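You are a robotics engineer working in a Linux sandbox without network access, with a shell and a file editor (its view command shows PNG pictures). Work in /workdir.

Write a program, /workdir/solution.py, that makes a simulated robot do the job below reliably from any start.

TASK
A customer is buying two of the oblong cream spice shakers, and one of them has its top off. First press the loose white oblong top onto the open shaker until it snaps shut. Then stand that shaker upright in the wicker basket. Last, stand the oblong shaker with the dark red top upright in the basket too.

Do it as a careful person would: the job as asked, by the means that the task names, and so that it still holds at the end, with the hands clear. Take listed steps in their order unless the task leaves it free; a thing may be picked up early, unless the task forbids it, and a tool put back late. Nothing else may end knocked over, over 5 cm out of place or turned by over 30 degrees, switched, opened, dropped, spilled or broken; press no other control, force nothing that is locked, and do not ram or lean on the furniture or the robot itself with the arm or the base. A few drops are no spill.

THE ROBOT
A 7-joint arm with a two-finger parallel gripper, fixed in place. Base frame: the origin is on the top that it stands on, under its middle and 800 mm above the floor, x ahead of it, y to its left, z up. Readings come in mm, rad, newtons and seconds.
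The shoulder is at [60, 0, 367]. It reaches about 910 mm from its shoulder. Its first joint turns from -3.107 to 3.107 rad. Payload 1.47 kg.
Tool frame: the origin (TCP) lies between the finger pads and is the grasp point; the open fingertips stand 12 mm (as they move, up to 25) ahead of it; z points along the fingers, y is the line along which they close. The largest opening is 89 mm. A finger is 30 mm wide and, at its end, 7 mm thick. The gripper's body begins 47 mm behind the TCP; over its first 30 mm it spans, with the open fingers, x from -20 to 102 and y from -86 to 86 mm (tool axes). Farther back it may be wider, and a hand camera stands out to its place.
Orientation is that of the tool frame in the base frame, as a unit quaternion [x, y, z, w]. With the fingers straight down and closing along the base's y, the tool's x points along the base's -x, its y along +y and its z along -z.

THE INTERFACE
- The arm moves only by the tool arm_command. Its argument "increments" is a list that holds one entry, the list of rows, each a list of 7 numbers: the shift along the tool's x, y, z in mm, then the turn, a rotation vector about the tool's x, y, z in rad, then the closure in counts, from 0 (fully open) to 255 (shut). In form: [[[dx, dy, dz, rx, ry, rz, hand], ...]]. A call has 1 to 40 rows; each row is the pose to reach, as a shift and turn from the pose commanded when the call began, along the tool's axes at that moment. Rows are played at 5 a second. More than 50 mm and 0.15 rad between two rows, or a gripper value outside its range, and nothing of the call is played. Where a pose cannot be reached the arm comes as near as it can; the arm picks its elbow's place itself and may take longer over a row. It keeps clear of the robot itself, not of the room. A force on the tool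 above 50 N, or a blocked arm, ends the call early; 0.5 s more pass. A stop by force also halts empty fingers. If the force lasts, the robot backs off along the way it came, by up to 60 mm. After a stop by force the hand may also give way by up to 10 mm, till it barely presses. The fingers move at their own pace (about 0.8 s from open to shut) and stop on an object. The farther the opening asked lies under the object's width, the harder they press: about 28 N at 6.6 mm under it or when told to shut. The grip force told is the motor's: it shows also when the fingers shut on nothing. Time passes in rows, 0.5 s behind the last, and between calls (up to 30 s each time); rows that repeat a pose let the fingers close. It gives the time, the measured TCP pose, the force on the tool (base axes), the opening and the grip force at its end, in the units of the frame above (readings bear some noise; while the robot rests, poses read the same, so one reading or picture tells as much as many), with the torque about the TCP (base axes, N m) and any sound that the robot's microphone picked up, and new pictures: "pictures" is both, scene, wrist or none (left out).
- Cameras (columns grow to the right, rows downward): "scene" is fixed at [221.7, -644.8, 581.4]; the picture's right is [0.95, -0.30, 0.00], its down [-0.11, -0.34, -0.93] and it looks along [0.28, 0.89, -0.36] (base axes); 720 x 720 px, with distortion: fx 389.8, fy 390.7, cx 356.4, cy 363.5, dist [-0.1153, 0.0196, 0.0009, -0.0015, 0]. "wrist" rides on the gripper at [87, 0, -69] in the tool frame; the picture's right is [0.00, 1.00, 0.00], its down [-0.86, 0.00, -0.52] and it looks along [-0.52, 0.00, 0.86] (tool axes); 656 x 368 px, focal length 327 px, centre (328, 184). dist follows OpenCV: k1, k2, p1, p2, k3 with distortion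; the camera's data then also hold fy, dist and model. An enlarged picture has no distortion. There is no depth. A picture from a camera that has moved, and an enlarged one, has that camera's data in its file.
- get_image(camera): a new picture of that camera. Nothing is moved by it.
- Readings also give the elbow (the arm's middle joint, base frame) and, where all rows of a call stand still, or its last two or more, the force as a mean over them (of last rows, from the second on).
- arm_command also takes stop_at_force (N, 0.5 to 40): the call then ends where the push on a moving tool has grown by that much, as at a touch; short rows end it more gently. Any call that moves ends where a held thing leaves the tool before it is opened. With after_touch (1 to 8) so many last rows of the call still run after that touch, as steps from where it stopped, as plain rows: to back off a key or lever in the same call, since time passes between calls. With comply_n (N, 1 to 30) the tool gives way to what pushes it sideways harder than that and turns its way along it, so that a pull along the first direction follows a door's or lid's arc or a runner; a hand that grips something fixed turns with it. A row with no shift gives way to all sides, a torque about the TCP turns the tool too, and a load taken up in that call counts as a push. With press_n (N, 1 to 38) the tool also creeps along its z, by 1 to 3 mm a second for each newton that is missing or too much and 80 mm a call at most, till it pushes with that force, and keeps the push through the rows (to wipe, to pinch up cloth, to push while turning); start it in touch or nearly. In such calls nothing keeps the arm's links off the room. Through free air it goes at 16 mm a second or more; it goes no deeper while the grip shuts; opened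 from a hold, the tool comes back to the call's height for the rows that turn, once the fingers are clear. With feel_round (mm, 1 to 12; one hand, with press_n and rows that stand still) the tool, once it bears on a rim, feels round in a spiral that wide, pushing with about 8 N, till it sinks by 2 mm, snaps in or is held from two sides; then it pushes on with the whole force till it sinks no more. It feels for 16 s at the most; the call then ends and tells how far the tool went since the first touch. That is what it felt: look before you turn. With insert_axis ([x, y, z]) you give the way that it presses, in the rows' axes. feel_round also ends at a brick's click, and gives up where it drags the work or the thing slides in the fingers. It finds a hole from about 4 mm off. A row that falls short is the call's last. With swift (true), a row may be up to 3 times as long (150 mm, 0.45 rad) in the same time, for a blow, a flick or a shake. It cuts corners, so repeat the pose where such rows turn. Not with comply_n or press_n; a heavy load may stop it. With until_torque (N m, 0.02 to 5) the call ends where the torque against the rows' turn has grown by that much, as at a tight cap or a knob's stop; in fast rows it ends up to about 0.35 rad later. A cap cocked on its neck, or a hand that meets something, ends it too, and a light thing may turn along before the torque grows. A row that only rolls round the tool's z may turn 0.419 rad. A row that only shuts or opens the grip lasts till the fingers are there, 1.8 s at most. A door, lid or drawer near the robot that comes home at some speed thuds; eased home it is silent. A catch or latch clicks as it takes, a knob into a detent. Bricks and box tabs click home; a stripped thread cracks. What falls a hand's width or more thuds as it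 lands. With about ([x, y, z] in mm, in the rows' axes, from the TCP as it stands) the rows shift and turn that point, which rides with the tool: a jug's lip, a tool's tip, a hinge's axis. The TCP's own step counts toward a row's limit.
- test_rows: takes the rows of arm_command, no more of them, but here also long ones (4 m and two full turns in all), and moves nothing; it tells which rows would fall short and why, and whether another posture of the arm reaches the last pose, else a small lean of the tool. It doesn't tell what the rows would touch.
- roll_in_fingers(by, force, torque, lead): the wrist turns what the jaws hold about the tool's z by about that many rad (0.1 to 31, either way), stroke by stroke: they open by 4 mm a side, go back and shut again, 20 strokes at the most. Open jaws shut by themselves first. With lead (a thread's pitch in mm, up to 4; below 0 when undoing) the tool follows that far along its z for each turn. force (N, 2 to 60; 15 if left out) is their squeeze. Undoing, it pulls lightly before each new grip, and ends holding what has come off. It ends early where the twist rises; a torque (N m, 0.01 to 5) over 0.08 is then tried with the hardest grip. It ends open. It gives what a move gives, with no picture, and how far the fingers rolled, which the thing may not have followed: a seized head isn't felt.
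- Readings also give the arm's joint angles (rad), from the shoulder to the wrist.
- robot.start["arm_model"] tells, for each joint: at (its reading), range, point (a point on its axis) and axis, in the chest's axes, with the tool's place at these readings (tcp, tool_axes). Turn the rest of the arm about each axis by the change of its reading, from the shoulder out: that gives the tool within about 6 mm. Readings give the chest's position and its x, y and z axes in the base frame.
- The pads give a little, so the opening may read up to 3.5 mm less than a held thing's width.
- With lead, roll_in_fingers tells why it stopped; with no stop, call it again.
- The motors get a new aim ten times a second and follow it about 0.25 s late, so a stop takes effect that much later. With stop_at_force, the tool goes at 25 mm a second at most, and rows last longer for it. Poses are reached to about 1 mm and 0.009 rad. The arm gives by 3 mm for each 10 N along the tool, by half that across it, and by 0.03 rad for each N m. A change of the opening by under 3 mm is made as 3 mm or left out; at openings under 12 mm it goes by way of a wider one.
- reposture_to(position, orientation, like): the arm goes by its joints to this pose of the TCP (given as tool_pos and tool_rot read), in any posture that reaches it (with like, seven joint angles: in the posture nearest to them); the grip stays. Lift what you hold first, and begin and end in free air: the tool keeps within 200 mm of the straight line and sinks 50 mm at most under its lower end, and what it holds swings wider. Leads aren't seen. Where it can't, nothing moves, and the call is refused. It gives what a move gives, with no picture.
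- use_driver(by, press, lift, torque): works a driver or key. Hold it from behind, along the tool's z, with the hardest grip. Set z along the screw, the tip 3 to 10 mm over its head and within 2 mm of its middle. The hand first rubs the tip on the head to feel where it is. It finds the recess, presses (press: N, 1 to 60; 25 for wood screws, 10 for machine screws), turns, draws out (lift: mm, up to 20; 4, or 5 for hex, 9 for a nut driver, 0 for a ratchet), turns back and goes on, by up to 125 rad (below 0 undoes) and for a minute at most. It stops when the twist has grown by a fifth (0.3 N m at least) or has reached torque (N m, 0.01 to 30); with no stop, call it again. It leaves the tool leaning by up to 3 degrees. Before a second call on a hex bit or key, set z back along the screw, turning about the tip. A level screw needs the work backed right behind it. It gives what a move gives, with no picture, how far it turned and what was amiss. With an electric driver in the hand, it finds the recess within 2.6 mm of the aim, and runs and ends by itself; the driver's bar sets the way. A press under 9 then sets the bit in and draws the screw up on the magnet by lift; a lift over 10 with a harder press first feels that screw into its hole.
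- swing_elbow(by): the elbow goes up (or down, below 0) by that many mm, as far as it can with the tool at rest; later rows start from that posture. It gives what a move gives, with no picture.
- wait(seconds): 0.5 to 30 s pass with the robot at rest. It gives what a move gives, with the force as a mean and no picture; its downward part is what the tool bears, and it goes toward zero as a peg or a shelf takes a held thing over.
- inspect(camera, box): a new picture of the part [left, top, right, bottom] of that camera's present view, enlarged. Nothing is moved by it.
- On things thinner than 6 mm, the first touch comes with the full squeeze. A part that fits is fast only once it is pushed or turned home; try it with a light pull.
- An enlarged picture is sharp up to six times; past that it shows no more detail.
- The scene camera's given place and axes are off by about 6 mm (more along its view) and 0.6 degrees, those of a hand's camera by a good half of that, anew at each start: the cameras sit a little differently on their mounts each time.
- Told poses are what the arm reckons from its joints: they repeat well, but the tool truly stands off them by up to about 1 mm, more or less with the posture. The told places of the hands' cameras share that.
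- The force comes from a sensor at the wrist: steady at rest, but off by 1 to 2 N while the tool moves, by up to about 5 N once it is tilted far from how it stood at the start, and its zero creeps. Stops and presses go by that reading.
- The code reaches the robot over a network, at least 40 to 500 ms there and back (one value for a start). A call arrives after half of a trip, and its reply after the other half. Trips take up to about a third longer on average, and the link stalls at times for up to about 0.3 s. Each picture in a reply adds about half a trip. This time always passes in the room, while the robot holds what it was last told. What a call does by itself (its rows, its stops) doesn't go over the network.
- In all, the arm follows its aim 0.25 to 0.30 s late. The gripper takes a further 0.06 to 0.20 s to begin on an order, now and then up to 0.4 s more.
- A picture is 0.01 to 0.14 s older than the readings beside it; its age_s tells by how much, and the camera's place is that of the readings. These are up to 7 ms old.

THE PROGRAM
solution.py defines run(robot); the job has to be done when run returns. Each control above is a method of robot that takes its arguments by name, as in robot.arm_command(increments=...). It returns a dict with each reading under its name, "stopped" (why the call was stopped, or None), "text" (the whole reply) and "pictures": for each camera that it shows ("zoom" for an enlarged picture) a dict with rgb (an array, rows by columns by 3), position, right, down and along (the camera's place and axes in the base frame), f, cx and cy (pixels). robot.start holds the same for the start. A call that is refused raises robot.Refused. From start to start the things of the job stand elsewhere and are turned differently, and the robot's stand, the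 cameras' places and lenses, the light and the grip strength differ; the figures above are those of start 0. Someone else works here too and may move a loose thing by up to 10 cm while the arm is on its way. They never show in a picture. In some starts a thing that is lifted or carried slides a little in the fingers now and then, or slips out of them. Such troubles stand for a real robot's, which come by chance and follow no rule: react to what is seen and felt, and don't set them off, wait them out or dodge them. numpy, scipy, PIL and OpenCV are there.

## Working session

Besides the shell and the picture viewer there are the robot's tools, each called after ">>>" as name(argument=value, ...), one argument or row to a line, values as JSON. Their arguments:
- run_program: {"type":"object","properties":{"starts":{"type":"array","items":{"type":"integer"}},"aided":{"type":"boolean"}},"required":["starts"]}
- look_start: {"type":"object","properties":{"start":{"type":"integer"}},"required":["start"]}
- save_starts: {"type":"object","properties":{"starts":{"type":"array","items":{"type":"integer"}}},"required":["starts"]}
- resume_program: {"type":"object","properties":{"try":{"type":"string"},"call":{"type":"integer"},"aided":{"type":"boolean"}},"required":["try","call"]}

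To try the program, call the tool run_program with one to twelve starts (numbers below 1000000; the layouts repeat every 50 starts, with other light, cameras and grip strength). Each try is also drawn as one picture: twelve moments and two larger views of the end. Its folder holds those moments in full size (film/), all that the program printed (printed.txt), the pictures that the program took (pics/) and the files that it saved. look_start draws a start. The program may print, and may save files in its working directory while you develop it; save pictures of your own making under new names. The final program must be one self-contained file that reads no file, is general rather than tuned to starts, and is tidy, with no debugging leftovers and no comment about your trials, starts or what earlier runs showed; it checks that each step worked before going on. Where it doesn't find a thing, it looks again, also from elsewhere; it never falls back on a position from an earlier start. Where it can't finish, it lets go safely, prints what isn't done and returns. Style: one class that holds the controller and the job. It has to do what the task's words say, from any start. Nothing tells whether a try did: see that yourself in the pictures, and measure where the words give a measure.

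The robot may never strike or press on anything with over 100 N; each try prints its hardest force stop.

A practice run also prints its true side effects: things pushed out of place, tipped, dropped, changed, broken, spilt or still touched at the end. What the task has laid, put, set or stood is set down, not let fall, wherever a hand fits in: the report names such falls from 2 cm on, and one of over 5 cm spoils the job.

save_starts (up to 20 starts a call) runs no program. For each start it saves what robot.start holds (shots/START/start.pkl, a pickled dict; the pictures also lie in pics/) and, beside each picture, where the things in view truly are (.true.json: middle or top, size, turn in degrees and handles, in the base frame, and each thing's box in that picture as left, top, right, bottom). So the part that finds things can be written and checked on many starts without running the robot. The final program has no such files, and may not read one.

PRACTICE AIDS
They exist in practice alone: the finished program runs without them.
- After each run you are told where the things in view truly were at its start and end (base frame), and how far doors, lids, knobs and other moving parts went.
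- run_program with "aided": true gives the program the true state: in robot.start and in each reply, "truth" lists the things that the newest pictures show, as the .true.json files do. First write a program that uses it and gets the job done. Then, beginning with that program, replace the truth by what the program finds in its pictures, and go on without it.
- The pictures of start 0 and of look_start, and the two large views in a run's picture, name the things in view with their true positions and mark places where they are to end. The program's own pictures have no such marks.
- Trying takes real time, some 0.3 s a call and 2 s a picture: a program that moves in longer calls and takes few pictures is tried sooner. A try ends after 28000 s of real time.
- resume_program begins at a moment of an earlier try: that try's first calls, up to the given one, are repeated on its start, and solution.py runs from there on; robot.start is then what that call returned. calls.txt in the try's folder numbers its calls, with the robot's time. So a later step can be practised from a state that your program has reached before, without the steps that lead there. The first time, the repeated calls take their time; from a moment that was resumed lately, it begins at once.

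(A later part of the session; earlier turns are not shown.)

View /workdir/runs/009_start7/film.png

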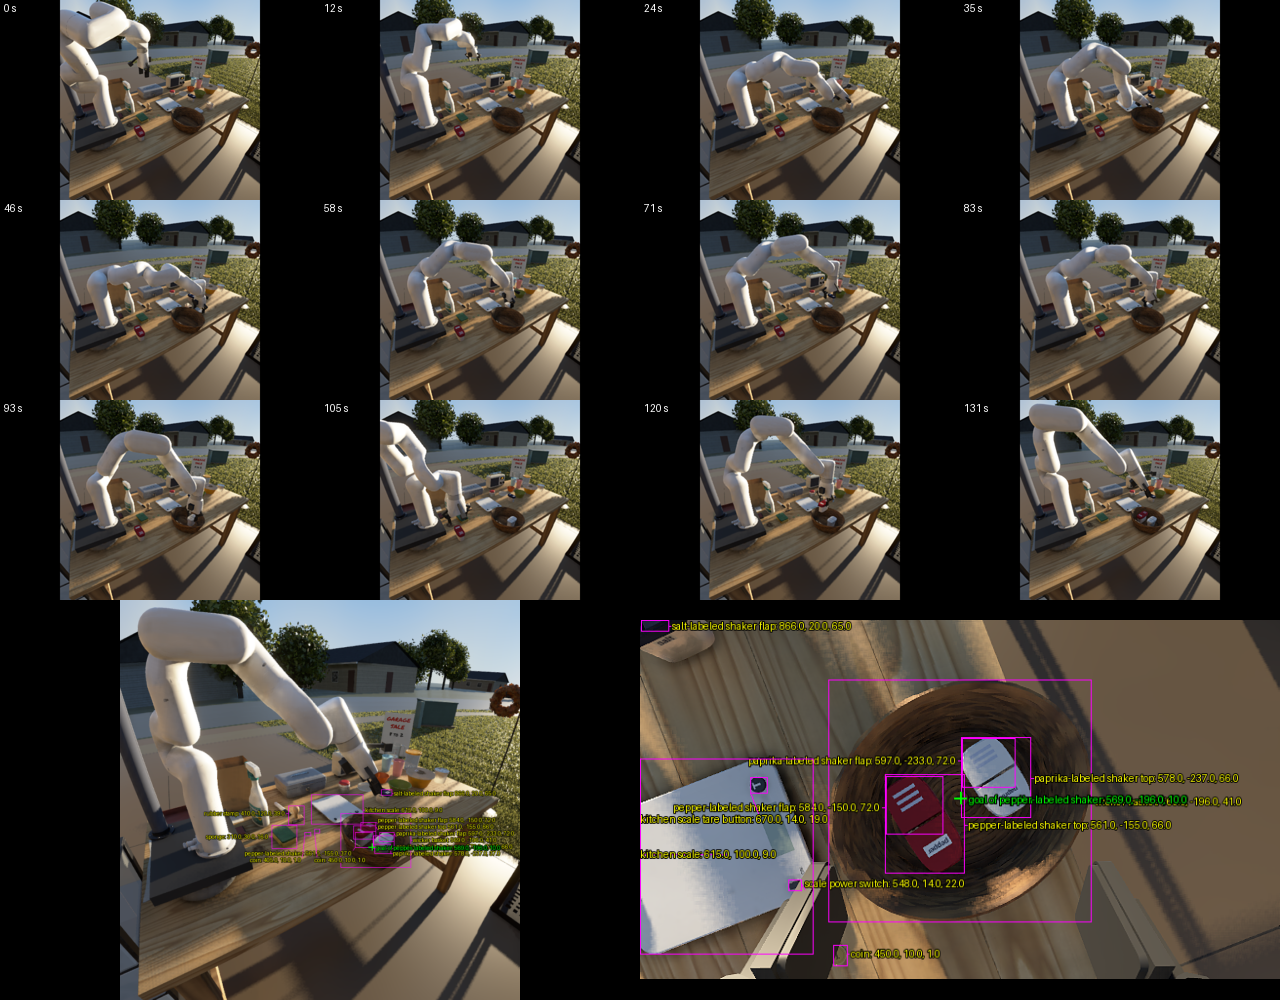

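>>> run_program(
  starts=[30,18,5,8,12,20,24,1],
  aided=true,
)

```text
start 30: the program ran to its end; ended at 167 s after 111 calls; force stops 0; side effects: none; picture: runs/010_start30/film.png
truly, at the start (base frame, mm): paprika-labeled shaker middle [747.0, 482.0, 30.0], turned 98.0 degrees; wicker basket middle [469.0, 209.0, 41.0], turned 136.0 degrees; pepper-labeled shaker middle [247.0, 64.0, 30.0], turned -45.0 degrees; pepper-labeled shaker flap middle [264.0, 47.0, 65.0], turned to -0.0 degrees (shut 0.0, open 120.0); pepper-labeled shaker top middle [247.0, 64.0, 59.0], turned -45.0 degrees
truly, at the end (base frame, mm): paprika-labeled shaker middle [502.0, 181.0, 37.0], turned -135.0 degrees; wicker basket middle [469.0, 209.0, 41.0], turned 136.0 degrees; pepper-labeled shaker middle [437.0, 241.0, 37.0], turned 45.0 degrees; pepper-labeled shaker top middle [437.0, 241.0, 66.0], turned 45.0 degrees; pepper-labeled shaker flap middle [453.0, 258.0, 72.0], turned to -0.0 degrees (shut 0.0, open 120.0); paprika-labeled shaker top middle [502.0, 181.0, 66.0], turned 46.0 degrees; paprika-labeled shaker flap middle [515.0, 195.0, 72.0], turned to -0.0 degrees (shut 0.0, open 120.0); coin middle [311.0, 325.0, 1.0], turned -45.0 degrees; scale power switch middle [377.0, 398.0, 22.0], slid to 0.0 (shut 0.0, open 8.0); coin middle [279.0, 294.0, 1.0], turned 25.0 degrees; sponge middle [198.0, 240.0, 16.0]; rubber stamp middle [205.0, 375.0, 39.0], turned 45.0 degrees; kitchen scale tare button middle [464.0, 484.0, 19.0], slid to -0.0 (shut 0.0, open 2.0); kitchen scale middle [364.0, 506.0, 9.0], turned 45.0 degrees; spray bottle middle [49.0, 332.0, 135.0], turned -35.0 degrees
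truly, parts that move: pepper-labeled shaker flap turns from 0 (shut) to 120 (open) degrees: -0 at the start, -0 to -0 on the way, -0 at the end; paprika-labeled shaker flap turns from 0 (shut) to 120 (open) degrees: -0 at the start, -0 to 0.1 on the way, -0 at the end; salt-labeled shaker flap turns from 0 (shut) to 120 (open) degrees: -0 at the start, -0 to -0 on the way, -0 at the end; kitchen scale tare button slides from 0 (shut) to 2 (open) mm: -0 at the start, -0 to -0 on the way, -0 at the end; dial turns from 0 (shut) to 355 (open) degrees: 0 at the start, 0 to 0 on the way, 0 at the end; scale power switch slides from 0 (shut) to 8 (open) mm: 0 at the start, 0 to 0 on the way, 0 at the end
, 0.2] w 70.8 0.0 [0.74, -0.67, -0.71, 3.16, -0.72, 0.66, 1.55]  []
move [247.  64.  95.] -> [247.1, 63.6, 95.1] F [0.3, -0.3, 0.2] w 70.8 0.1 [0.78, -0.26, -0.76, 3.15, -0.79, 0.25, 1.6]  []
move [247.  64.  70.] -> [246.5, 63.8, 70.6] F [0.1, -0.2, 0.0] w 70.8 0.0 [0.95, -0.0, -0.82, 3.15, -0.52, -0.0, 1.44]  []
move [247.  64.  70.] -> [247.3, 64.7, 70.1] F [-0.1, 0.0, 0.1] w 70.8 0.1 [0.96, 0.0, -0.81, 3.15, -0.51, -0.0, 1.43]  []
grip 35 -> [247.7, 64.5, 69.7] F [0.1, 0.0, 0.3] w 47.2 23.7 [0.96, 0.0, -0.81, 3.15, -0.47, -0.01, 1.41]  []
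move [247.7  64.5 109.7] -> [247.1, 64.9, 109.3] F [0.1, -0.4, -0.7] w 47.2 24.4 [0.9, -0.45, -0.94, 3.14, -0.92, 0.45, 1.67]  []
   CHANGED pepper-labeled shaker [249.0, 65.0, 30.0] -45.0 -> [250.0, 65.0, 70.0] -45.0 0
   CHANGED pepper-labeled shaker top [249.0, 65.0, 59.0] -45.0 -> [250.0, 65.0, 98.0] -45.0 0
move [247.1  64.9 179.3] -> [246.9, 65.2, 178.6] F [-0.3, -0.3, -0.3] w 47.2 24.0 [0.84, -0.97, -0.73, 3.12, -0.72, 0.99, 1.6]  []
move [438.8 238.2 179.7] -> [439.8, 237.2, 179.6] F [0.3, -0.4, -0.5] w 47.2 23.9 [2.5, -0.47, -1.92, 2.28, -0.63, 0.8, 0.21]  []
   CHANGED pepper-labeled shaker [250.0, 65.0, 70.0] -45.0 -> [439.0, 240.0, 138.0] 45.0 0
   CHANGED pepper-labeled shaker top [250.0, 65.0, 98.0] -45.0 -> [439.0, 240.0, 166.0] 45.0 0
move [438.8 238.2  94.7] -> [438.7, 238.5, 95.7] F [0.0, 0.0, -0.3] w 47.2 24.0 [2.74, -0.64, -2.22, 2.27, -0.9, 0.65, 0.39]  []
move [438.8 238.2  69.7] -> [438.9, 237.6, 79.6] F [-0.2, -0.5, 0.9] w 47.2 24.1 [2.78, -0.67, -2.28, 2.25, -0.93, 0.64, 0.42] stopped in row 6: the force on the tool changed by as much as was asked; the commanded pose now lies on the ro []
grip 62 -> [438.9, 237.7, 79.6] F [-0.4, -0.3, 0.1] w 62.0 0.0 [2.78, -0.67, -2.27, 2.25, -0.93, 0.64, 0.42]  []
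move [438.9 237.7 189.6] -> [439.2, 237.4, 189.8] F [-0.1, 0.4, 0.0] w 62.0 0.0 [2.48, -0.44, -1.88, 2.27, -0.6, 0.82, 0.2]  []
move [439.2 237.4 219.8] -> [438.4, 237.8, 219.7] F [0.1, -0.3, -0.2] w 88.8 0.1 [2.37, -0.4, -1.75, 2.26, -0.52, 0.88, 0.15]  []
   CHANGED pepper-labeled shaker [439.0, 240.0, 138.0] 45.0 -> [437.0, 241.0, 37.0] 45.0 0
   CHANGED pepper-labeled shaker top [439.0, 240.0, 166.0] 45.0 -> [437.0, 241.0, 66.0] 45.0 0
move [434.6 191.4 275.9] -> [434.7, 191.6, 275.6] F [-0.3, -0.7, -0.8] w 88.8 0.0 [1.24, -0.48, -0.89, 2.71, -1.02, 0.33, 0.74]  []
move [434.6 191.4 275.9] -> [435.3, 191.6, 275.7] F [0.0, -0.6, -0.5] w 88.8 0.0 [1.24, -0.49, -0.89, 2.71, -1.01, 0.34, 0.73]  []

start 18: the program ran to its end; ended at 177 s after 113 calls; force stops 0; side effects: table shaker was dropped, not set down; picture: runs/010_start18/film.png
truly, at the start (base frame, mm): paprika-labeled shaker middle [894.0, -77.0, 30.0], turned -63.0 degrees; wicker basket middle [486.0, -17.0, 41.0], turned 179.0 degrees; pepper-labeled shaker middle [270.0, 20.0, 30.0], turned -90.0 degrees; pepper-labeled shaker flap middle [270.0, -4.0, 65.0], turned to -0.0 degrees (shut 0.0, open 120.0); pepper-labeled shaker top middle [270.0, 20.0, 59.0], turned -90.0 degrees
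truly, at the end (base frame, mm): paprika-labeled shaker middle [745.0, -82.0, 30.0], turned -106.0 degrees; wicker basket middle [512.0, -12.0, 41.0], turned 179.0 degrees; pepper-labeled shaker middle [351.0, -78.0, 21.0], turned -81.0 degrees; pepper-labeled shaker top middle [323.0, -82.0, 24.0], turned -81.0 degrees; pepper-labeled shaker flap middle [321.0, -107.0, 25.0], turned to -0.0 degrees (shut 0.0, open 120.0); paprika-labeled shaker top middle [645.0, -9.0, 8.0], turned -86.0 degrees; coin middle [455.0, 160.0, 1.0], turned -20.0 degrees; coin middle [500.0, 160.0, 1.0], turned -90.0 degrees; scale power switch middle [598.0, 164.0, 22.0], slid to 0.0 (shut 0.0, open 8.0); sponge middle [360.0, 180.0, 16.0]; rubber stamp middle [460.0, 270.0, 39.0], turned 0.0 degrees; kitchen scale tare button middle [720.0, 164.0, 19.0], slid to -0.0 (shut 0.0, open 2.0); kitchen scale middle [665.0, 250.0, 9.0], turned 0.0 degrees; spray bottle middle [320.0, 350.0, 135.0], turned -80.0 degrees; spray bottle trigger middle [314.0, 386.0, 225.0], turned to -0.0 degrees (shut 0.0, open 20.0); marker cap middle [449.0, 339.0, 10.0], turned 8.0 degrees
truly, parts that move: pepper-labeled shaker flap turns from 0 (shut) to 120 (open) degrees: -0 at the start, -0 to -0 on the way, -0 at the end; spray bottle trigger turns from 0 (shut) to 20 (open) degrees: -0 at the start, -0 to -0 on the way, -0 at the end; scale power switch slides from 0 (shut) to 8 (open) mm: 0 at the start, 0 to 0 on the way, 0 at the end; kitchen scale tare button slides from 0 (shut) to 2 (open) mm: -0 at the start, -0 to -0 on the way, -0 at the end; paprika-labeled shaker flap turns from 0 (shut) to 120 (open) degrees: -0 at the start, -0 to 0.2 on the way, -0 at the end; salt-labeled shaker flap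 turns from 0 (shut) to 120 (open) degrees: -0 at the start, -0 to -0 on the way, -0 at the end; cash box lid turns from 0 (shut) to 105 (open) degrees: -0 at the start, -0 to -0 on the way, -0 at the end; cash box key turns from 0 (shut) to 90 (open) degrees: 0 at the start, 0 to 0 on the way, 0 at the end
]  []
grip 35 -> [270.5, 19.4, 71.1] F [-1.2, 0.0, 5.2] w 47.2 28.5 [2.58, -0.01, -2.49, 3.12, 0.02, 0.02, -1.5]  []
move [270.5  19.4 111.1] -> [270.3, 19.6, 111.7] F [0.2, 0.1, 0.1] w 47.2 27.6 [3.01, 0.32, -2.78, 3.14, 0.37, 0.33, -1.71]  []
   CHANGED pepper-labeled shaker [270.0, 20.0, 30.0] -90.0 -> [270.0, 20.0, 71.0] -90.0 0
   CHANGED pepper-labeled shaker top [270.0, 20.0, 59.0] -90.0 -> [270.0, 20.0, 99.0] -90.0 0
move [270.3  19.6 181.7] -> [269.9, 19.5, 181.5] F [0.2, -0.1, -0.1] w 47.2 28.1 [2.87, 0.8, -2.63, 3.09, 0.49, 0.85, -1.81]  []
move [470.  -11.3 181.1] -> [366.8, 6.5, 181.1] F [0.0, -0.4, 0.0] w 47.2 27.8 [3.06, 0.28, -3.02, 2.8, 0.03, 0.62, -3.05]  ['out of reach, approached as far as the arm can: row 12 (row 12: joint 1, 3, 7 at its end (1 is at the shoulder); short by 9.0 mm and 0.14 rad)']
   CHANGED pepper-labeled shaker [270.0, 20.0, 71.0] -90.0 -> [366.0, 6.0, 140.0] -5.0 0
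   CHANGED pepper-labeled shaker top [270.0, 20.0, 99.0] -90.0 -> [366.0, 6.0, 168.0] -5.0 0
move [470.  -11.3  96.1] -> [368.3, 7.4, 179.7] F [0.3, 0.1, -0.1] w 47.2 27.9 [3.06, 0.26, -3.01, 2.79, 0.02, 0.62, -3.06]  ['out of reach, approached as far as the arm can: row 1 (row 1: joint 1, 7 at its end (1 is at the shoulder); short by 9.0 mm and 0.122 rad)']
move [470.  -11.3  71.1] -> [371.7, 8.2, 175.8] F [0.2, 0.0, -0.1] w 47.2 27.6 [3.05, 0.24, -3.0, 2.79, -0.01, 0.6, -3.06]  ['out of reach, approached as far as the arm can: row 2 (row 2: joint 1, 7 at its end (1 is at the shoulder); short by 4.0 mm and 0.052 rad)']
grip 62 -> [371.6, 8.2, 175.8] F [0.2, 0.0, 0.3] w 61.9 0.1 [3.05, 0.24, -3.0, 2.79, -0.01, 0.6, -3.06]  ['heard: thud']
move [371.6   8.2 285.8] -> [372.3, 10.3, 258.4] F [0.1, 0.0, 0.1] w 61.9 0.2 [3.06, 0.46, -3.0, 2.68, 0.01, 0.92, -3.06]  ['out of reach, approached as far as the arm can: row 5 (row 5: joint 1, 7 at its end (1 is at the shoulder); short by 10.0 mm and 0.017 rad)']
move [372.3  10.3 288.4] -> [372.5, 10.3, 288.2] F [0.4, 0.1, 0.1] w 88.8 0.0 [3.05, 0.5, -2.99, 2.62, 0.02, 1.03, -3.07]  []
   CHANGED pepper-labeled shaker [366.0, 6.0, 140.0] -5.0 -> [351.0, -78.0, 21.0] -81.0 83
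   CHANGED pepper-labeled shaker top [366.0, 6.0, 168.0] -5.0 -> [323.0, -82.0, 24.0] -81.0 83
move [473.4 -11.  275.9] -> [473.5, -10.6, 275.3] F [0.1, 0.0, 0.1] w 88.8 0.1 [2.21, 0.62, -2.13, 2.71, 1.2, 0.48, -0.87]  []
move [473.4 -11.  275.9] -> [473.1, -10.5, 275.8] F [0.1, 0.0, 0.3] w 88.8 0.0 [2.2, 0.64, -2.12, 2.71, 1.18, 0.48, -0.83]  []

start 5: the program ran to its end; ended at 138 s after 111 calls; force stops 0; side effects: none; picture: runs/010_start5/film.png
truly, at the start (base frame, mm): paprika-labeled shaker middle [836.0, 182.0, 30.0], turned 50.0 degrees; wicker basket middle [455.0, -14.0, 41.0], turned -9.0 degrees; pepper-labeled shaker middle [270.0, 20.0, 30.0], turned -90.0 degrees; pepper-labeled shaker flap middle [270.0, -4.0, 65.0], turned to -0.0 degrees (shut 0.0, open 120.0); pepper-labeled shaker top middle [270.0, 20.0, 59.0], turned -90.0 degrees
truly, at the end (base frame, mm): paprika-labeled shaker middle [483.0, -20.0, 37.0], turned 83.0 degrees; wicker basket middle [455.0, -14.0, 41.0], turned -9.0 degrees; pepper-labeled shaker middle [414.0, -7.0, 37.0], turned -99.0 degrees; pepper-labeled shaker flap middle [411.0, -31.0, 72.0], turned to -0.0 degrees (shut 0.0, open 120.0); pepper-labeled shaker top middle [414.0, -7.0, 66.0], turned -99.0 degrees; paprika-labeled shaker flap middle [485.0, -1.0, 72.0], turned to -0.0 degrees (shut 0.0, open 120.0); paprika-labeled shaker top middle [483.0, -20.0, 66.0], turned 82.0 degrees; coin middle [455.0, 160.0, 1.0], turned -20.0 degrees; sponge middle [360.0, 180.0, 16.0]; coin middle [500.0, 160.0, 1.0], turned -90.0 degrees; scale power switch middle [598.0, 164.0, 22.0], slid to 0.0 (shut 0.0, open 8.0); rubber stamp middle [460.0, 270.0, 39.0], turned 0.0 degrees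; spray bottle trigger middle [314.0, 386.0, 225.0], turned to -0.0 degrees (shut 0.0, open 20.0); spray bottle middle [320.0, 350.0, 135.0], turned -80.0 degrees; marker cap middle [449.0, 339.0, 10.0], turned 8.0 degrees; kitchen scale middle [665.0, 250.0, 9.0], turned 0.0 degrees
truly, parts that move: pepper-labeled shaker flap turns from 0 (shut) to 120 (open) degrees: -0 at the start, -0 to -0 on the way, -0 at the end; spray bottle trigger turns from 0 (shut) to 20 (open) degrees: -0 at the start, -0 to -0 on the way, -0 at the end; scale power switch slides from 0 (shut) to 8 (open) mm: 0 at the start, 0 to 0 on the way, 0 at the end; paprika-labeled shaker flap turns from 0 (shut) to 120 (open) degrees: -0 at the start, -0 to -0 on the way, -0 at the end; kitchen scale tare button slides from 0 (shut) to 2 (open) mm: -0 at the start, -0 to -0 on the way, -0 at the end; salt-labeled shaker flap turns from 0 (shut) to 120 (open) degrees: -0 at the start, -0 to -0 on the way, -0 at the end; cash box lid turns from 0 (shut) to 105 (open) degrees: -0 at the start, -0 to -0 on the way, -0 at the end; cash box key turns from 0 (shut) to 90 (open) degrees: 0 at the start, 0 to 0 on the way, 0 at the end
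 [-0.1, -0.1, 0.1] w 70.8 0.0 [0.02, -0.52, 0.12, 3.15, 0.13, 0.52, -1.56]  []
move [270.  20.  95.] -> [270.8, 19.8, 95.1] F [-0.2, -0.1, 0.2] w 70.8 0.0 [0.01, -0.19, 0.13, 3.14, 0.12, 0.18, -1.55]  []
move [270.  20.  70.] -> [269.3, 19.8, 70.2] F [0.0, 0.0, 0.2] w 70.8 0.1 [-0.04, 0.01, 0.15, 3.13, 0.05, 0.0, -1.51]  []
move [270.  20.  70.] -> [271.0, 20.0, 70.0] F [0.1, 0.0, 0.4] w 70.8 0.0 [-0.03, 0.02, 0.14, 3.12, 0.05, 0.0, -1.51]  []
grip 35 -> [271.0, 20.0, 70.0] F [-0.1, -0.1, 1.1] w 47.2 27.4 [-0.03, 0.02, 0.14, 3.12, 0.05, 0.0, -1.51]  []
move [271.  20. 110.] -> [270.9, 20.5, 110.7] F [0.1, 0.0, -0.2] w 47.2 27.8 [-0.11, -0.31, 0.34, 3.14, 0.36, 0.31, -1.7]  []
   CHANGED pepper-labeled shaker [271.0, 20.0, 30.0] -90.0 -> [271.0, 21.0, 71.0] -90.0 0
   CHANGED pepper-labeled shaker top [271.0, 20.0, 59.0] -90.0 -> [271.0, 21.0, 99.0] -90.0 0
move [270.9  20.5 180.7] -> [270.7, 20.1, 180.3] F [0.3, -0.1, -0.3] w 47.2 27.8 [-0.11, -0.76, 0.3, 3.1, 0.29, 0.79, -1.67]  []
move [413.5  -7.4 180. ] -> [414.3, -8.4, 179.2] F [-0.2, -0.4, -0.3] w 47.2 28.3 [-0.34, -0.11, 0.33, 2.64, 0.07, 0.61, -1.49]  []
   CHANGED pepper-labeled shaker [271.0, 21.0, 71.0] -90.0 -> [414.0, -8.0, 139.0] -99.0 0
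   CHANGED pepper-labeled shaker top [271.0, 21.0, 99.0] -90.0 -> [414.0, -8.0, 168.0] -99.0 0
move [413.5  -7.4  95. ] -> [413.1, -6.7, 95.4] F [-0.4, -0.2, -0.1] w 47.2 28.4 [-0.33, 0.18, 0.28, 2.67, -0.16, 0.3, -1.32]  []
move [413.5  -7.4  70. ] -> [414.1, -7.2, 77.2] F [0.1, -0.1, 0.7] w 47.2 27.4 [-0.34, 0.26, 0.26, 2.66, -0.28, 0.24, -1.22] stopped in row 7: the force on the tool changed by as much as was asked; the commanded pose now lies on the ro []
grip 62 -> [414.1, -7.2, 77.1] F [0.1, -0.2, 0.0] w 62.0 0.0 [-0.33, 0.26, 0.26, 2.66, -0.28, 0.24, -1.22]  []
move [414.1  -7.2 187.1] -> [414.1, -6.9, 187.3] F [-0.2, -0.3, 0.0] w 62.0 0.1 [-0.39, -0.15, 0.38, 2.65, 0.09, 0.63, -1.49]  []
move [414.1  -6.9 217.3] -> [413.8, -6.9, 217.1] F [-0.2, -0.1, -0.1] w 88.8 0.1 [-0.38, -0.23, 0.36, 2.62, 0.12, 0.74, -1.51]  []
   CHANGED pepper-labeled shaker [414.0, -8.0, 139.0] -99.0 -> [414.0, -7.0, 37.0] -99.0 0
   CHANGED pepper-labeled shaker top [414.0, -8.0, 168.0] -99.0 -> [414.0, -7.0, 66.0] -99.0 0
move [416.4 -12.6 275.9] -> [416.6, -12.7, 276.2] F [0.3, 0.2, 0.1] w 88.8 0.1 [-0.36, -0.68, 0.48, 2.95, 0.73, 0.34, -0.5]  []
move [416.4 -12.6 275.9] -> [416.7, -13.1, 275.8] F [0.2, -0.2, 0.0] w 88.8 0.1 [-0.36, -0.68, 0.47, 2.95, 0.73, 0.34, -0.5]  []

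start 8: the program ran to its end; ended at 128 s after 111 calls; force stops 0; side effects: none; picture: runs/010_start8/film.png
truly, at the start (base frame, mm): paprika-labeled shaker middle [672.0, -71.0, 30.0], turned -167.0 degrees; wicker basket middle [510.0, -51.0, 41.0], turned 89.0 degrees; pepper-labeled shaker middle [270.0, 20.0, 30.0], turned -90.0 degrees; pepper-labeled shaker flap middle [270.0, -4.0, 65.0], turned to -0.0 degrees (shut 0.0, open 120.0); pepper-labeled shaker top middle [270.0, 20.0, 59.0], turned -90.0 degrees
truly, at the end (base frame, mm): paprika-labeled shaker middle [509.0, -93.0, 37.0], turned 180.0 degrees; wicker basket middle [510.0, -51.0, 41.0], turned 89.0 degrees; pepper-labeled shaker middle [512.0, -9.0, 37.0], turned 179.0 degrees; pepper-labeled shaker flap middle [488.0, -8.0, 72.0], turned to -0.0 degrees (shut 0.0, open 120.0); paprika-labeled shaker top middle [509.0, -93.0, 66.0], turned -1.0 degrees; paprika-labeled shaker flap middle [527.0, -94.0, 72.0], turned to -0.0 degrees (shut 0.0, open 120.0); pepper-labeled shaker top middle [512.0, -9.0, 66.0], turned 179.0 degrees; coin middle [455.0, 160.0, 1.0], turned -20.0 degrees; coin middle [500.0, 160.0, 1.0], turned -90.0 degrees; scale power switch middle [598.0, 164.0, 22.0], slid to 0.0 (shut 0.0, open 8.0); sponge middle [360.0, 180.0, 16.0]; rubber stamp middle [460.0, 270.0, 39.0], turned 0.0 degrees; kitchen scale tare button middle [720.0, 164.0, 19.0], slid to -0.0 (shut 0.0, open 2.0); kitchen scale middle [665.0, 250.0, 9.0], turned 0.0 degrees
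truly, parts that move: pepper-labeled shaker flap turns from 0 (shut) to 120 (open) degrees: -0 at the start, -0 to -0 on the way, -0 at the end; scale power switch slides from 0 (shut) to 8 (open) mm: 0 at the start, 0 to 0 on the way, 0 at the end; paprika-labeled shaker flap turns from 0 (shut) to 120 (open) degrees: -0 at the start, -0 to -0 on the way, -0 at the end; kitchen scale tare button slides from 0 (shut) to 2 (open) mm: -0 at the start, -0 to -0 on the way, -0 at the end; salt-labeled shaker flap turns from 0 (shut) to 120 (open) degrees: -0 at the start, -0 to -0 on the way, -0 at the end; cash box lid turns from 0 (shut) to 105 (open) degrees: -0 at the start, -0 to -0 on the way, -0 at the end; cash box key turns from 0 (shut) to 90 (open) degrees: 0 at the start, 0 to 0 on the way, 0 at the end; dial turns from 0 (shut) to 355 (open) degrees: 0 at the start, 0 to 0 on the way, 0 at the end
[0.0, -0.1, 0.1] w 70.9 0.0 [0.2, -0.52, -0.17, 3.14, -0.18, 0.52, -1.36]  []
move [270.  20.  95.] -> [270.4, 20.5, 94.5] F [0.2, -0.1, 0.0] w 70.9 0.1 [0.21, -0.18, -0.19, 3.15, -0.18, 0.17, -1.36]  []
move [270.  20.  70.] -> [269.3, 19.3, 70.8] F [-0.1, -0.1, -0.3] w 70.9 0.1 [0.31, 0.0, -0.23, 3.13, -0.04, 0.01, -1.45]  []
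move [270.  20.  70.] -> [270.6, 19.2, 71.1] F [-0.1, 0.0, -0.1] w 70.9 0.1 [0.31, 0.01, -0.22, 3.12, -0.03, 0.01, -1.46]  []
grip 35 -> [270.6, 19.2, 71.1] F [-0.1, -0.1, 0.4] w 47.2 28.6 [0.31, 0.01, -0.22, 3.12, -0.03, 0.01, -1.46]  []
move [270.6  19.2 111.1] -> [270.1, 19.6, 111.0] F [0.2, 0.0, -0.7] w 47.2 27.9 [0.29, -0.32, -0.32, 3.14, -0.33, 0.32, -1.27]  []
   CHANGED pepper-labeled shaker [271.0, 20.0, 30.0] -90.0 -> [270.0, 20.0, 70.0] -90.0 0
   CHANGED pepper-labeled shaker top [271.0, 20.0, 59.0] -90.0 -> [270.0, 20.0, 98.0] -90.0 0
move [270.1  19.6 181. ] -> [269.7, 19.5, 180.7] F [0.1, -0.3, -0.5] w 47.2 28.1 [0.3, -0.76, -0.29, 3.1, -0.28, 0.8, -1.29]  []
move [510.7  -9.  181.1] -> [511.0, -8.6, 181.3] F [0.0, 0.0, -0.3] w 47.2 27.6 [0.22, 0.17, -0.24, 2.31, 0.07, 0.67, -0.06]  []
   CHANGED pepper-labeled shaker [270.0, 20.0, 70.0] -90.0 -> [512.0, -9.0, 141.0] 179.0 1
   CHANGED pepper-labeled shaker top [270.0, 20.0, 98.0] -90.0 -> [512.0, -9.0, 169.0] 179.0 1
move [510.7  -9.   96.1] -> [510.9, -9.5, 96.1] F [0.0, 0.0, -0.5] w 47.2 28.0 [0.19, 0.39, -0.19, 2.31, 0.16, 0.45, -0.11]  []
move [510.7  -9.   71.1] -> [510.9, -8.6, 77.7] F [0.1, -0.1, 0.6] w 47.2 27.9 [0.16, 0.44, -0.16, 2.3, 0.18, 0.41, -0.14] stopped in row 7: the force on the tool changed by as much as was asked; the commanded pose now lies on the ro []
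grip 62 -> [510.9, -8.6, 77.7] F [0.0, -0.1, 0.1] w 62.0 0.1 [0.16, 0.44, -0.16, 2.3, 0.18, 0.41, -0.14]  []
move [510.9  -8.6 187.7] -> [509.2, -8.6, 187.7] F [0.0, 0.0, -0.4] w 62.0 0.1 [0.21, 0.16, -0.23, 2.3, 0.06, 0.7, -0.04]  []
move [509.2  -8.6 217.7] -> [509.7, -8.9, 217.6] F [0.0, 0.2, -0.2] w 88.8 0.0 [0.21, 0.09, -0.23, 2.27, 0.04, 0.78, -0.03]  []
   CHANGED pepper-labeled shaker [512.0, -9.0, 141.0] 179.0 -> [512.0, -9.0, 37.0] 179.0 0
   CHANGED pepper-labeled shaker top [512.0, -9.0, 169.0] 179.0 -> [512.0, -9.0, 66.0] 179.0 0
move [471.6 -46.7 275.9] -> [471.5, -45.8, 275.9] F [0.5, 0.8, -0.2] w 88.8 0.0 [0.03, -0.38, -0.2, 2.81, -0.28, 0.16, 0.2]  []
move [471.6 -46.7 275.9] -> [471.7, -47.3, 275.6] F [0.5, 0.8, -0.1] w 88.8 0.0 [0.05, -0.38, -0.22, 2.81, -0.26, 0.17, 0.18]  []

start 12: the program ran to its end; ended at 166 s after 111 calls; force stops 0; side effects: none; picture: runs/010_start12/film.png
truly, at the start (base frame, mm): paprika-labeled shaker middle [858.0, -92.0, 30.0], turned 52.0 degrees; wicker basket middle [431.0, -34.0, 41.0], turned -95.0 degrees; pepper-labeled shaker middle [270.0, 20.0, 30.0], turned -90.0 degrees; pepper-labeled shaker flap middle [270.0, -4.0, 65.0], turned to -0.0 degrees (shut 0.0, open 120.0); pepper-labeled shaker top middle [270.0, 20.0, 59.0], turned -90.0 degrees
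truly, at the end (base frame, mm): paprika-labeled shaker middle [739.0, -79.0, 30.0], turned 88.0 degrees; wicker basket middle [431.0, -34.0, 41.0], turned -95.0 degrees; pepper-labeled shaker middle [434.0, 8.0, 37.0], turned 175.0 degrees; pepper-labeled shaker flap middle [411.0, 10.0, 72.0], turned to -0.0 degrees (shut 0.0, open 120.0); pepper-labeled shaker top middle [434.0, 8.0, 66.0], turned 175.0 degrees; paprika-labeled shaker top middle [429.0, -58.0, 15.0], turned -9.0 degrees; paprika-labeled shaker flap middle [448.0, -61.0, 21.0], turned to -0.0 degrees (shut 0.0, open 120.0); sponge middle [360.0, 180.0, 16.0]; coin middle [455.0, 160.0, 1.0], turned -20.0 degrees; coin middle [500.0, 160.0, 1.0], turned -90.0 degrees; scale power switch middle [598.0, 164.0, 22.0], slid to 0.0 (shut 0.0, open 8.0); rubber stamp middle [460.0, 270.0, 39.0], turned 0.0 degrees; spray bottle middle [320.0, 350.0, 135.0], turned -80.0 degrees; spray bottle trigger middle [314.0, 386.0, 225.0], turned to -0.0 degrees (shut 0.0, open 20.0)
truly, parts that move: pepper-labeled shaker flap turns from 0 (shut) to 120 (open) degrees: -0 at the start, -0 to -0 on the way, -0 at the end; spray bottle trigger turns from 0 (shut) to 20 (open) degrees: -0 at the start, -0 to -0 on the way, -0 at the end; scale power switch slides from 0 (shut) to 8 (open) mm: 0 at the start, 0 to 0 on the way, 0 at the end; kitchen scale tare button slides from 0 (shut) to 2 (open) mm: -0 at the start, -0 to -0 on the way, -0 at the end; paprika-labeled shaker flap turns from 0 (shut) to 120 (open) degrees: -0 at the start, -0 to -0 on the way, -0 at the end; salt-labeled shaker flap turns from 0 (shut) to 120 (open) degrees: -0 at the start, -0 to -0 on the way, -0 at the end; cash box lid turns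 from 0 (shut) to 105 (open) degrees: -0 at the start, -0 to -0 on the way, -0 at the end; cash box key turns from 0 (shut) to 90 (open) degrees: 0 at the start, 0 to 0 on the way, 0 at the end
20.  70.] -> [269.4, 20.4, 70.7] F [0.0, 0.3, 0.0] w 70.7 0.0 [0.47, 0.01, -0.46, 3.12, -0.28, 0.0, -1.28]  ['stops so far: 1']
move [270.  20.  70.] -> [269.6, 20.4, 70.6] F [-0.3, 0.3, 0.2] w 70.7 0.1 [0.47, 0.02, -0.46, 3.12, -0.28, 0.0, -1.29]  ['stops so far: 1']
grip 35 -> [269.8, 20.4, 70.7] F [-0.2, 0.0, 2.2] w 47.1 22.1 [0.47, 0.02, -0.46, 3.12, -0.28, 0.0, -1.29]  ['stops so far: 1']
move [269.8  20.4 110.7] -> [269.6, 21.0, 110.8] F [-0.5, 0.4, -0.8] w 47.1 21.4 [0.56, -0.35, -0.72, 3.12, -0.7, 0.37, -1.03]  ['stops so far: 1']
   CHANGED pepper-labeled shaker [270.0, 20.0, 30.0] -90.0 -> [270.0, 21.0, 70.0] -90.0 0
   CHANGED pepper-labeled shaker top [270.0, 20.0, 59.0] -90.0 -> [270.0, 21.0, 99.0] -90.0 0
move [269.6  21.  180.8] -> [268.4, 21.0, 181.2] F [-0.8, 0.0, -0.4] w 47.1 21.9 [0.52, -0.84, -0.59, 3.09, -0.58, 0.88, -1.08]  ['stops so far: 1']
move [434.7   7.8 180.7] -> [435.7, 8.2, 181.3] F [-0.1, 0.0, -0.4] w 47.1 21.8 [0.54, -0.06, -0.52, 2.57, -0.05, 0.62, 0.14]  ['stops so far: 1']
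   CHANGED pepper-labeled shaker [270.0, 21.0, 70.0] -90.0 -> [435.0, 8.0, 141.0] 175.0 1
   CHANGED pepper-labeled shaker top [270.0, 21.0, 99.0] -90.0 -> [435.0, 8.0, 169.0] 175.0 1
move [434.7   7.8  95.7] -> [434.1, 7.8, 95.8] F [-0.3, 0.0, -0.8] w 47.1 22.0 [0.48, 0.24, -0.41, 2.59, 0.28, 0.34, -0.09]  ['stops so far: 1']
move [434.7   7.8  70.7] -> [434.9, 7.7, 77.6] F [-0.7, -0.2, 1.0] w 47.1 22.6 [0.47, 0.31, -0.38, 2.57, 0.39, 0.3, -0.18] stopped in row 7: the force on the tool changed by as much as was asked; the commanded pose now lies on the ro ['stops so far: 1']
grip 62 -> [435.0, 7.6, 77.6] F [-0.3, -0.3, -0.1] w 61.9 0.1 [0.46, 0.31, -0.37, 2.57, 0.4, 0.3, -0.19]  ['stops so far: 1']
move [435.    7.6 187.6] -> [434.2, 7.2, 187.8] F [-0.3, -0.1, -0.4] w 61.9 0.1 [0.56, -0.08, -0.55, 2.57, -0.06, 0.65, 0.15]  ['stops so far: 1']
move [434.2   7.2 217.8] -> [433.6, 8.1, 217.7] F [-0.4, -0.1, 0.0] w 88.9 0.1 [0.55, -0.17, -0.53, 2.54, -0.12, 0.75, 0.2]  ['stops so far: 1']
   CHANGED pepper-labeled shaker [435.0, 8.0, 141.0] 175.0 -> [434.0, 8.0, 37.0] 175.0 0
   CHANGED pepper-labeled shaker top [435.0, 8.0, 169.0] 175.0 -> [434.0, 8.0, 66.0] 175.0 0
move [392.5 -30.5 275.9] -> [392.7, -29.9, 275.5] F [0.1, 0.9, -1.7] w 88.9 0.1 [0.15, -0.8, -0.39, 3.03, -0.63, 0.38, 0.41]  ['stops so far: 1']
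move [392.5 -30.5 275.9] -> [392.4, -30.7, 275.8] F [0.4, 1.1, -1.8] w 88.9 0.2 [0.15, -0.81, -0.4, 3.04, -0.62, 0.38, 0.41]  ['stops so far: 1']

start 20: the program ran to its end; ended at 112 s after 93 calls; force stops 0; side effects: none; picture: runs/010_start20/film.png
truly, at the start (base frame, mm): paprika-labeled shaker middle [660.0, -45.0, 30.0], turned 76.0 degrees; wicker basket middle [487.0, -42.0, 41.0], turned 78.0 degrees; pepper-labeled shaker middle [270.0, 20.0, 30.0], turned -90.0 degrees; pepper-labeled shaker flap middle [270.0, -4.0, 65.0], turned to -0.0 degrees (shut 0.0, open 120.0); pepper-labeled shaker top middle [270.0, 20.0, 59.0], turned -90.0 degrees; coin middle [455.0, 160.0, 1.0], turned -20.0 degrees; coin middle [500.0, 160.0, 1.0], turned -90.0 degrees; sponge middle [360.0, 180.0, 16.0]; scale power switch middle [598.0, 164.0, 22.0], slid to 0.0 (shut 0.0, open 8.0); rubber stamp middle [460.0, 270.0, 39.0], turned 0.0 degrees
truly, at the end (base frame, mm): paprika-labeled shaker middle [668.0, -48.0, 30.0], turned 62.0 degrees; wicker basket middle [487.0, -42.0, 41.0], turned 78.0 degrees; pepper-labeled shaker middle [478.0, -82.0, 37.0], turned 168.0 degrees; pepper-labeled shaker flap middle [454.0, -78.0, 72.0], turned to -0.0 degrees (shut 0.0, open 120.0); pepper-labeled shaker top middle [478.0, -82.0, 66.0], turned 168.0 degrees; paprika-labeled shaker flap middle [476.0, 3.0, 21.0], turned to -0.0 degrees (shut 0.0, open 120.0); paprika-labeled shaker top middle [494.0, -1.0, 15.0], turned 170.0 degrees; coin middle [455.0, 160.0, 1.0], turned -20.0 degrees; coin middle [500.0, 160.0, 1.0], turned -90.0 degrees; sponge middle [360.0, 180.0, 16.0]; scale power switch middle [598.0, 164.0, 22.0], slid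 to 0.0 (shut 0.0, open 8.0); rubber stamp middle [460.0, 270.0, 39.0], turned 0.0 degrees; kitchen scale tare button middle [720.0, 164.0, 19.0], slid to -0.0 (shut 0.0, open 2.0); spray bottle middle [320.0, 350.0, 135.0], turned -80.0 degrees; kitchen scale middle [665.0, 250.0, 9.0], turned 0.0 degrees
truly, parts that move: pepper-labeled shaker flap turns from 0 (shut) to 120 (open) degrees: -0 at the start, -0 to -0 on the way, -0 at the end; scale power switch slides from 0 (shut) to 8 (open) mm: 0 at the start, 0 to 0 on the way, 0 at the end; kitchen scale tare button slides from 0 (shut) to 2 (open) mm: -0 at the start, -0 to -0 on the way, -0 at the end; paprika-labeled shaker flap turns from 0 (shut) to 120 (open) degrees: -0 at the start, -0 to -0 on the way, -0 at the end; salt-labeled shaker flap turns from 0 (shut) to 120 (open) degrees: -0 at the start, -0 to -0 on the way, -0 at the end; cash box lid turns from 0 (shut) to 105 (open) degrees: -0 at the start, -0 to -0 on the way, -0 at the end; cash box key turns from 0 (shut) to 90 (open) degrees: 0 at the start, 0 to 0 on the way, 0 at the end; dial turns from 0 (shut) to 355 (open) degrees: 0 at the start, 0 to 0 on the way, 0 at the end
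0.1, 0.2, 0.3] w 70.7 0.0 [0.23, -0.53, -0.23, 3.15, -0.23, 0.53, -1.35]  []
move [270.  20.  95.] -> [269.8, 20.4, 94.9] F [-0.6, 0.5, 0.1] w 70.7 0.0 [0.24, -0.19, -0.23, 3.14, -0.25, 0.2, -1.31]  []
move [270.  20.  70.] -> [271.3, 19.8, 70.5] F [0.1, 0.0, 0.3] w 70.7 0.0 [0.28, 0.02, -0.24, 3.12, -0.16, 0.0, -1.37]  []
move [270.  20.  70.] -> [269.8, 20.2, 70.3] F [-0.1, 0.1, 0.4] w 70.7 0.0 [0.27, 0.01, -0.23, 3.13, -0.15, 0.0, -1.37]  []
grip 35 -> [270.0, 20.2, 70.4] F [-0.2, -0.1, 1.3] w 47.2 27.8 [0.27, 0.01, -0.23, 3.12, -0.15, 0.0, -1.37]  []
move [270.   20.2 110.4] -> [269.0, 19.8, 110.0] F [0.0, 0.1, -0.1] w 47.2 27.5 [0.35, -0.32, -0.42, 3.14, -0.44, 0.32, -1.21]  []
   CHANGED pepper-labeled shaker [269.0, 20.0, 30.0] -90.0 -> [268.0, 20.0, 70.0] -90.0 0
   CHANGED pepper-labeled shaker top [269.0, 20.0, 59.0] -90.0 -> [268.0, 20.0, 98.0] -90.0 0
move [269.   19.8 180. ] -> [269.0, 19.7, 179.7] F [-0.2, -0.1, -0.6] w 47.2 28.0 [0.35, -0.78, -0.37, 3.11, -0.36, 0.81, -1.23]  []
move [478.3 -83.1 180.4] -> [479.2, -82.9, 181.0] F [0.0, 0.2, -0.2] w 47.2 27.4 [0.2, 0.11, -0.39, 2.4, 0.06, 0.64, -0.02]  []
   CHANGED pepper-labeled shaker [268.0, 20.0, 70.0] -90.0 -> [478.0, -83.0, 140.0] 168.0 1
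   CHANGED pepper-labeled shaker top [268.0, 20.0, 98.0] -90.0 -> [478.0, -82.0, 169.0] 168.0 1
move [478.3 -83.1  95.4] -> [477.5, -82.0, 95.0] F [0.1, 0.1, 0.1] w 47.2 28.3 [0.13, 0.35, -0.3, 2.4, 0.26, 0.42, -0.18]  []
move [478.3 -83.1  70.4] -> [479.3, -82.8, 77.8] F [-0.1, 0.1, 0.8] w 47.2 28.5 [0.1, 0.4, -0.26, 2.39, 0.29, 0.38, -0.2] stopped in row 7: the force on the tool changed by as much as was asked; the commanded pose now lies on the ro []
grip 62 -> [478.1, -83.4, 77.6] F [0.1, 0.3, 0.1] w 61.9 0.0 [0.1, 0.4, -0.26, 2.39, 0.29, 0.37, -0.21]  []
move [478.1 -83.4 187.6] -> [478.5, -83.1, 187.5] F [0.0, 0.1, 0.2] w 61.9 0.0 [0.19, 0.09, -0.38, 2.39, 0.06, 0.67, -0.03]  []
move [478.5 -83.1 217.5] -> [478.7, -83.8, 217.8] F [0.0, 0.0, 0.0] w 88.7 0.1 [0.19, 0.02, -0.39, 2.36, 0.02, 0.76, -0.0]  []
   CHANGED pepper-labeled shaker [478.0, -83.0, 140.0] 168.0 -> [478.0, -82.0, 37.0] 168.0 0
   CHANGED pepper-labeled shaker top [478.0, -82.0, 169.0] 168.0 -> [478.0, -82.0, 66.0] 168.0 0
move [448.6 -38.2 275.9] -> [448.9, -37.4, 275.9] F [-0.8, 0.3, 0.3] w 88.7 0.1 [0.05, -0.48, -0.22, 2.88, -0.33, 0.19, 0.24]  []
move [448.6 -38.2 275.9] -> [449.3, -38.5, 276.5] F [-1.2, 0.0, 0.1] w 88.7 0.0 [0.06, -0.48, -0.23, 2.88, -0.33, 0.21, 0.23]  []

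start 24: the program ran to its end; ended at 162 s after 119 calls; force stops 0; side effects: none; picture: runs/010_start24/film.png
truly, at the start (base frame, mm): paprika-labeled shaker middle [827.0, 239.0, 30.0], turned -151.0 degrees; wicker basket middle [594.0, -47.0, 41.0], turned 166.0 degrees; pepper-labeled shaker middle [270.0, 20.0, 30.0], turned -90.0 degrees; pepper-labeled shaker flap middle [270.0, -4.0, 65.0], turned to -0.0 degrees (shut 0.0, open 120.0); pepper-labeled shaker top middle [270.0, 20.0, 59.0], turned -90.0 degrees
truly, at the end (base frame, mm): paprika-labeled shaker middle [635.0, -57.0, 37.0], turned -105.0 degrees; wicker basket middle [594.0, -47.0, 41.0], turned 166.0 degrees; pepper-labeled shaker middle [554.0, -37.0, 37.0], turned -104.0 degrees; pepper-labeled shaker flap middle [548.0, -60.0, 72.0], turned to -0.0 degrees (shut 0.0, open 120.0); pepper-labeled shaker top middle [554.0, -37.0, 66.0], turned -104.0 degrees; paprika-labeled shaker flap middle [631.0, -76.0, 72.0], turned to -0.0 degrees (shut 0.0, open 120.0); paprika-labeled shaker top middle [635.0, -57.0, 66.0], turned -105.0 degrees; scale power switch middle [598.0, 164.0, 22.0], slid to 0.0 (shut 0.0, open 8.0); coin middle [500.0, 160.0, 1.0], turned -90.0 degrees; coin middle [455.0, 160.0, 1.0], turned -20.0 degrees; kitchen scale tare button middle [720.0, 164.0, 19.0], slid to -0.0 (shut 0.0, open 2.0); sponge middle [360.0, 180.0, 16.0]; kitchen scale middle [665.0, 250.0, 9.0], turned 0.0 degrees; rubber stamp middle [460.0, 270.0, 39.0], turned 0.0 degrees
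truly, parts that move: pepper-labeled shaker flap turns from 0 (shut) to 120 (open) degrees: -0 at the start, -0 to -0 on the way, -0 at the end; scale power switch slides from 0 (shut) to 8 (open) mm: 0 at the start, 0 to 0 on the way, 0 at the end; paprika-labeled shaker flap turns from 0 (shut) to 120 (open) degrees: -0 at the start, -0 to -0 on the way, -0 at the end; kitchen scale tare button slides from 0 (shut) to 2 (open) mm: -0 at the start, -0 to -0 on the way, -0 at the end; salt-labeled shaker flap turns from 0 (shut) to 120 (open) degrees: -0 at the start, -0 to -0 on the way, -0 at the end; cash box lid turns from 0 (shut) to 105 (open) degrees: -0 at the start, -0 to -0 on the way, -0 at the end; cash box key turns from 0 (shut) to 90 (open) degrees: 0 at the start, 0 to 0 on the way, -0 at the end; dial turns from 0 (shut) to 355 (open) degrees: 0 at the start, 0 to 0.2 on the way, 0.2 at the end
] w 70.7 0.0 [0.22, -0.53, -0.2, 3.15, -0.2, 0.52, -1.35]  []
move [270.  20.  95.] -> [270.1, 20.2, 95.5] F [-0.2, 0.2, -0.3] w 70.7 0.1 [0.23, -0.19, -0.22, 3.14, -0.21, 0.18, -1.36]  []
move [270.  20.  70.] -> [270.3, 19.8, 69.4] F [-0.1, 0.2, -0.3] w 70.7 0.0 [0.24, 0.02, -0.19, 3.12, -0.14, 0.0, -1.39]  []
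move [270.  20.  70.] -> [269.7, 19.7, 70.5] F [0.1, 0.2, -0.3] w 70.7 0.1 [0.23, 0.01, -0.18, 3.13, -0.13, 0.0, -1.39]  []
grip 35 -> [269.7, 19.7, 70.6] F [-0.3, 0.2, 0.7] w 47.4 28.5 [0.23, 0.01, -0.18, 3.13, -0.13, 0.0, -1.39]  []
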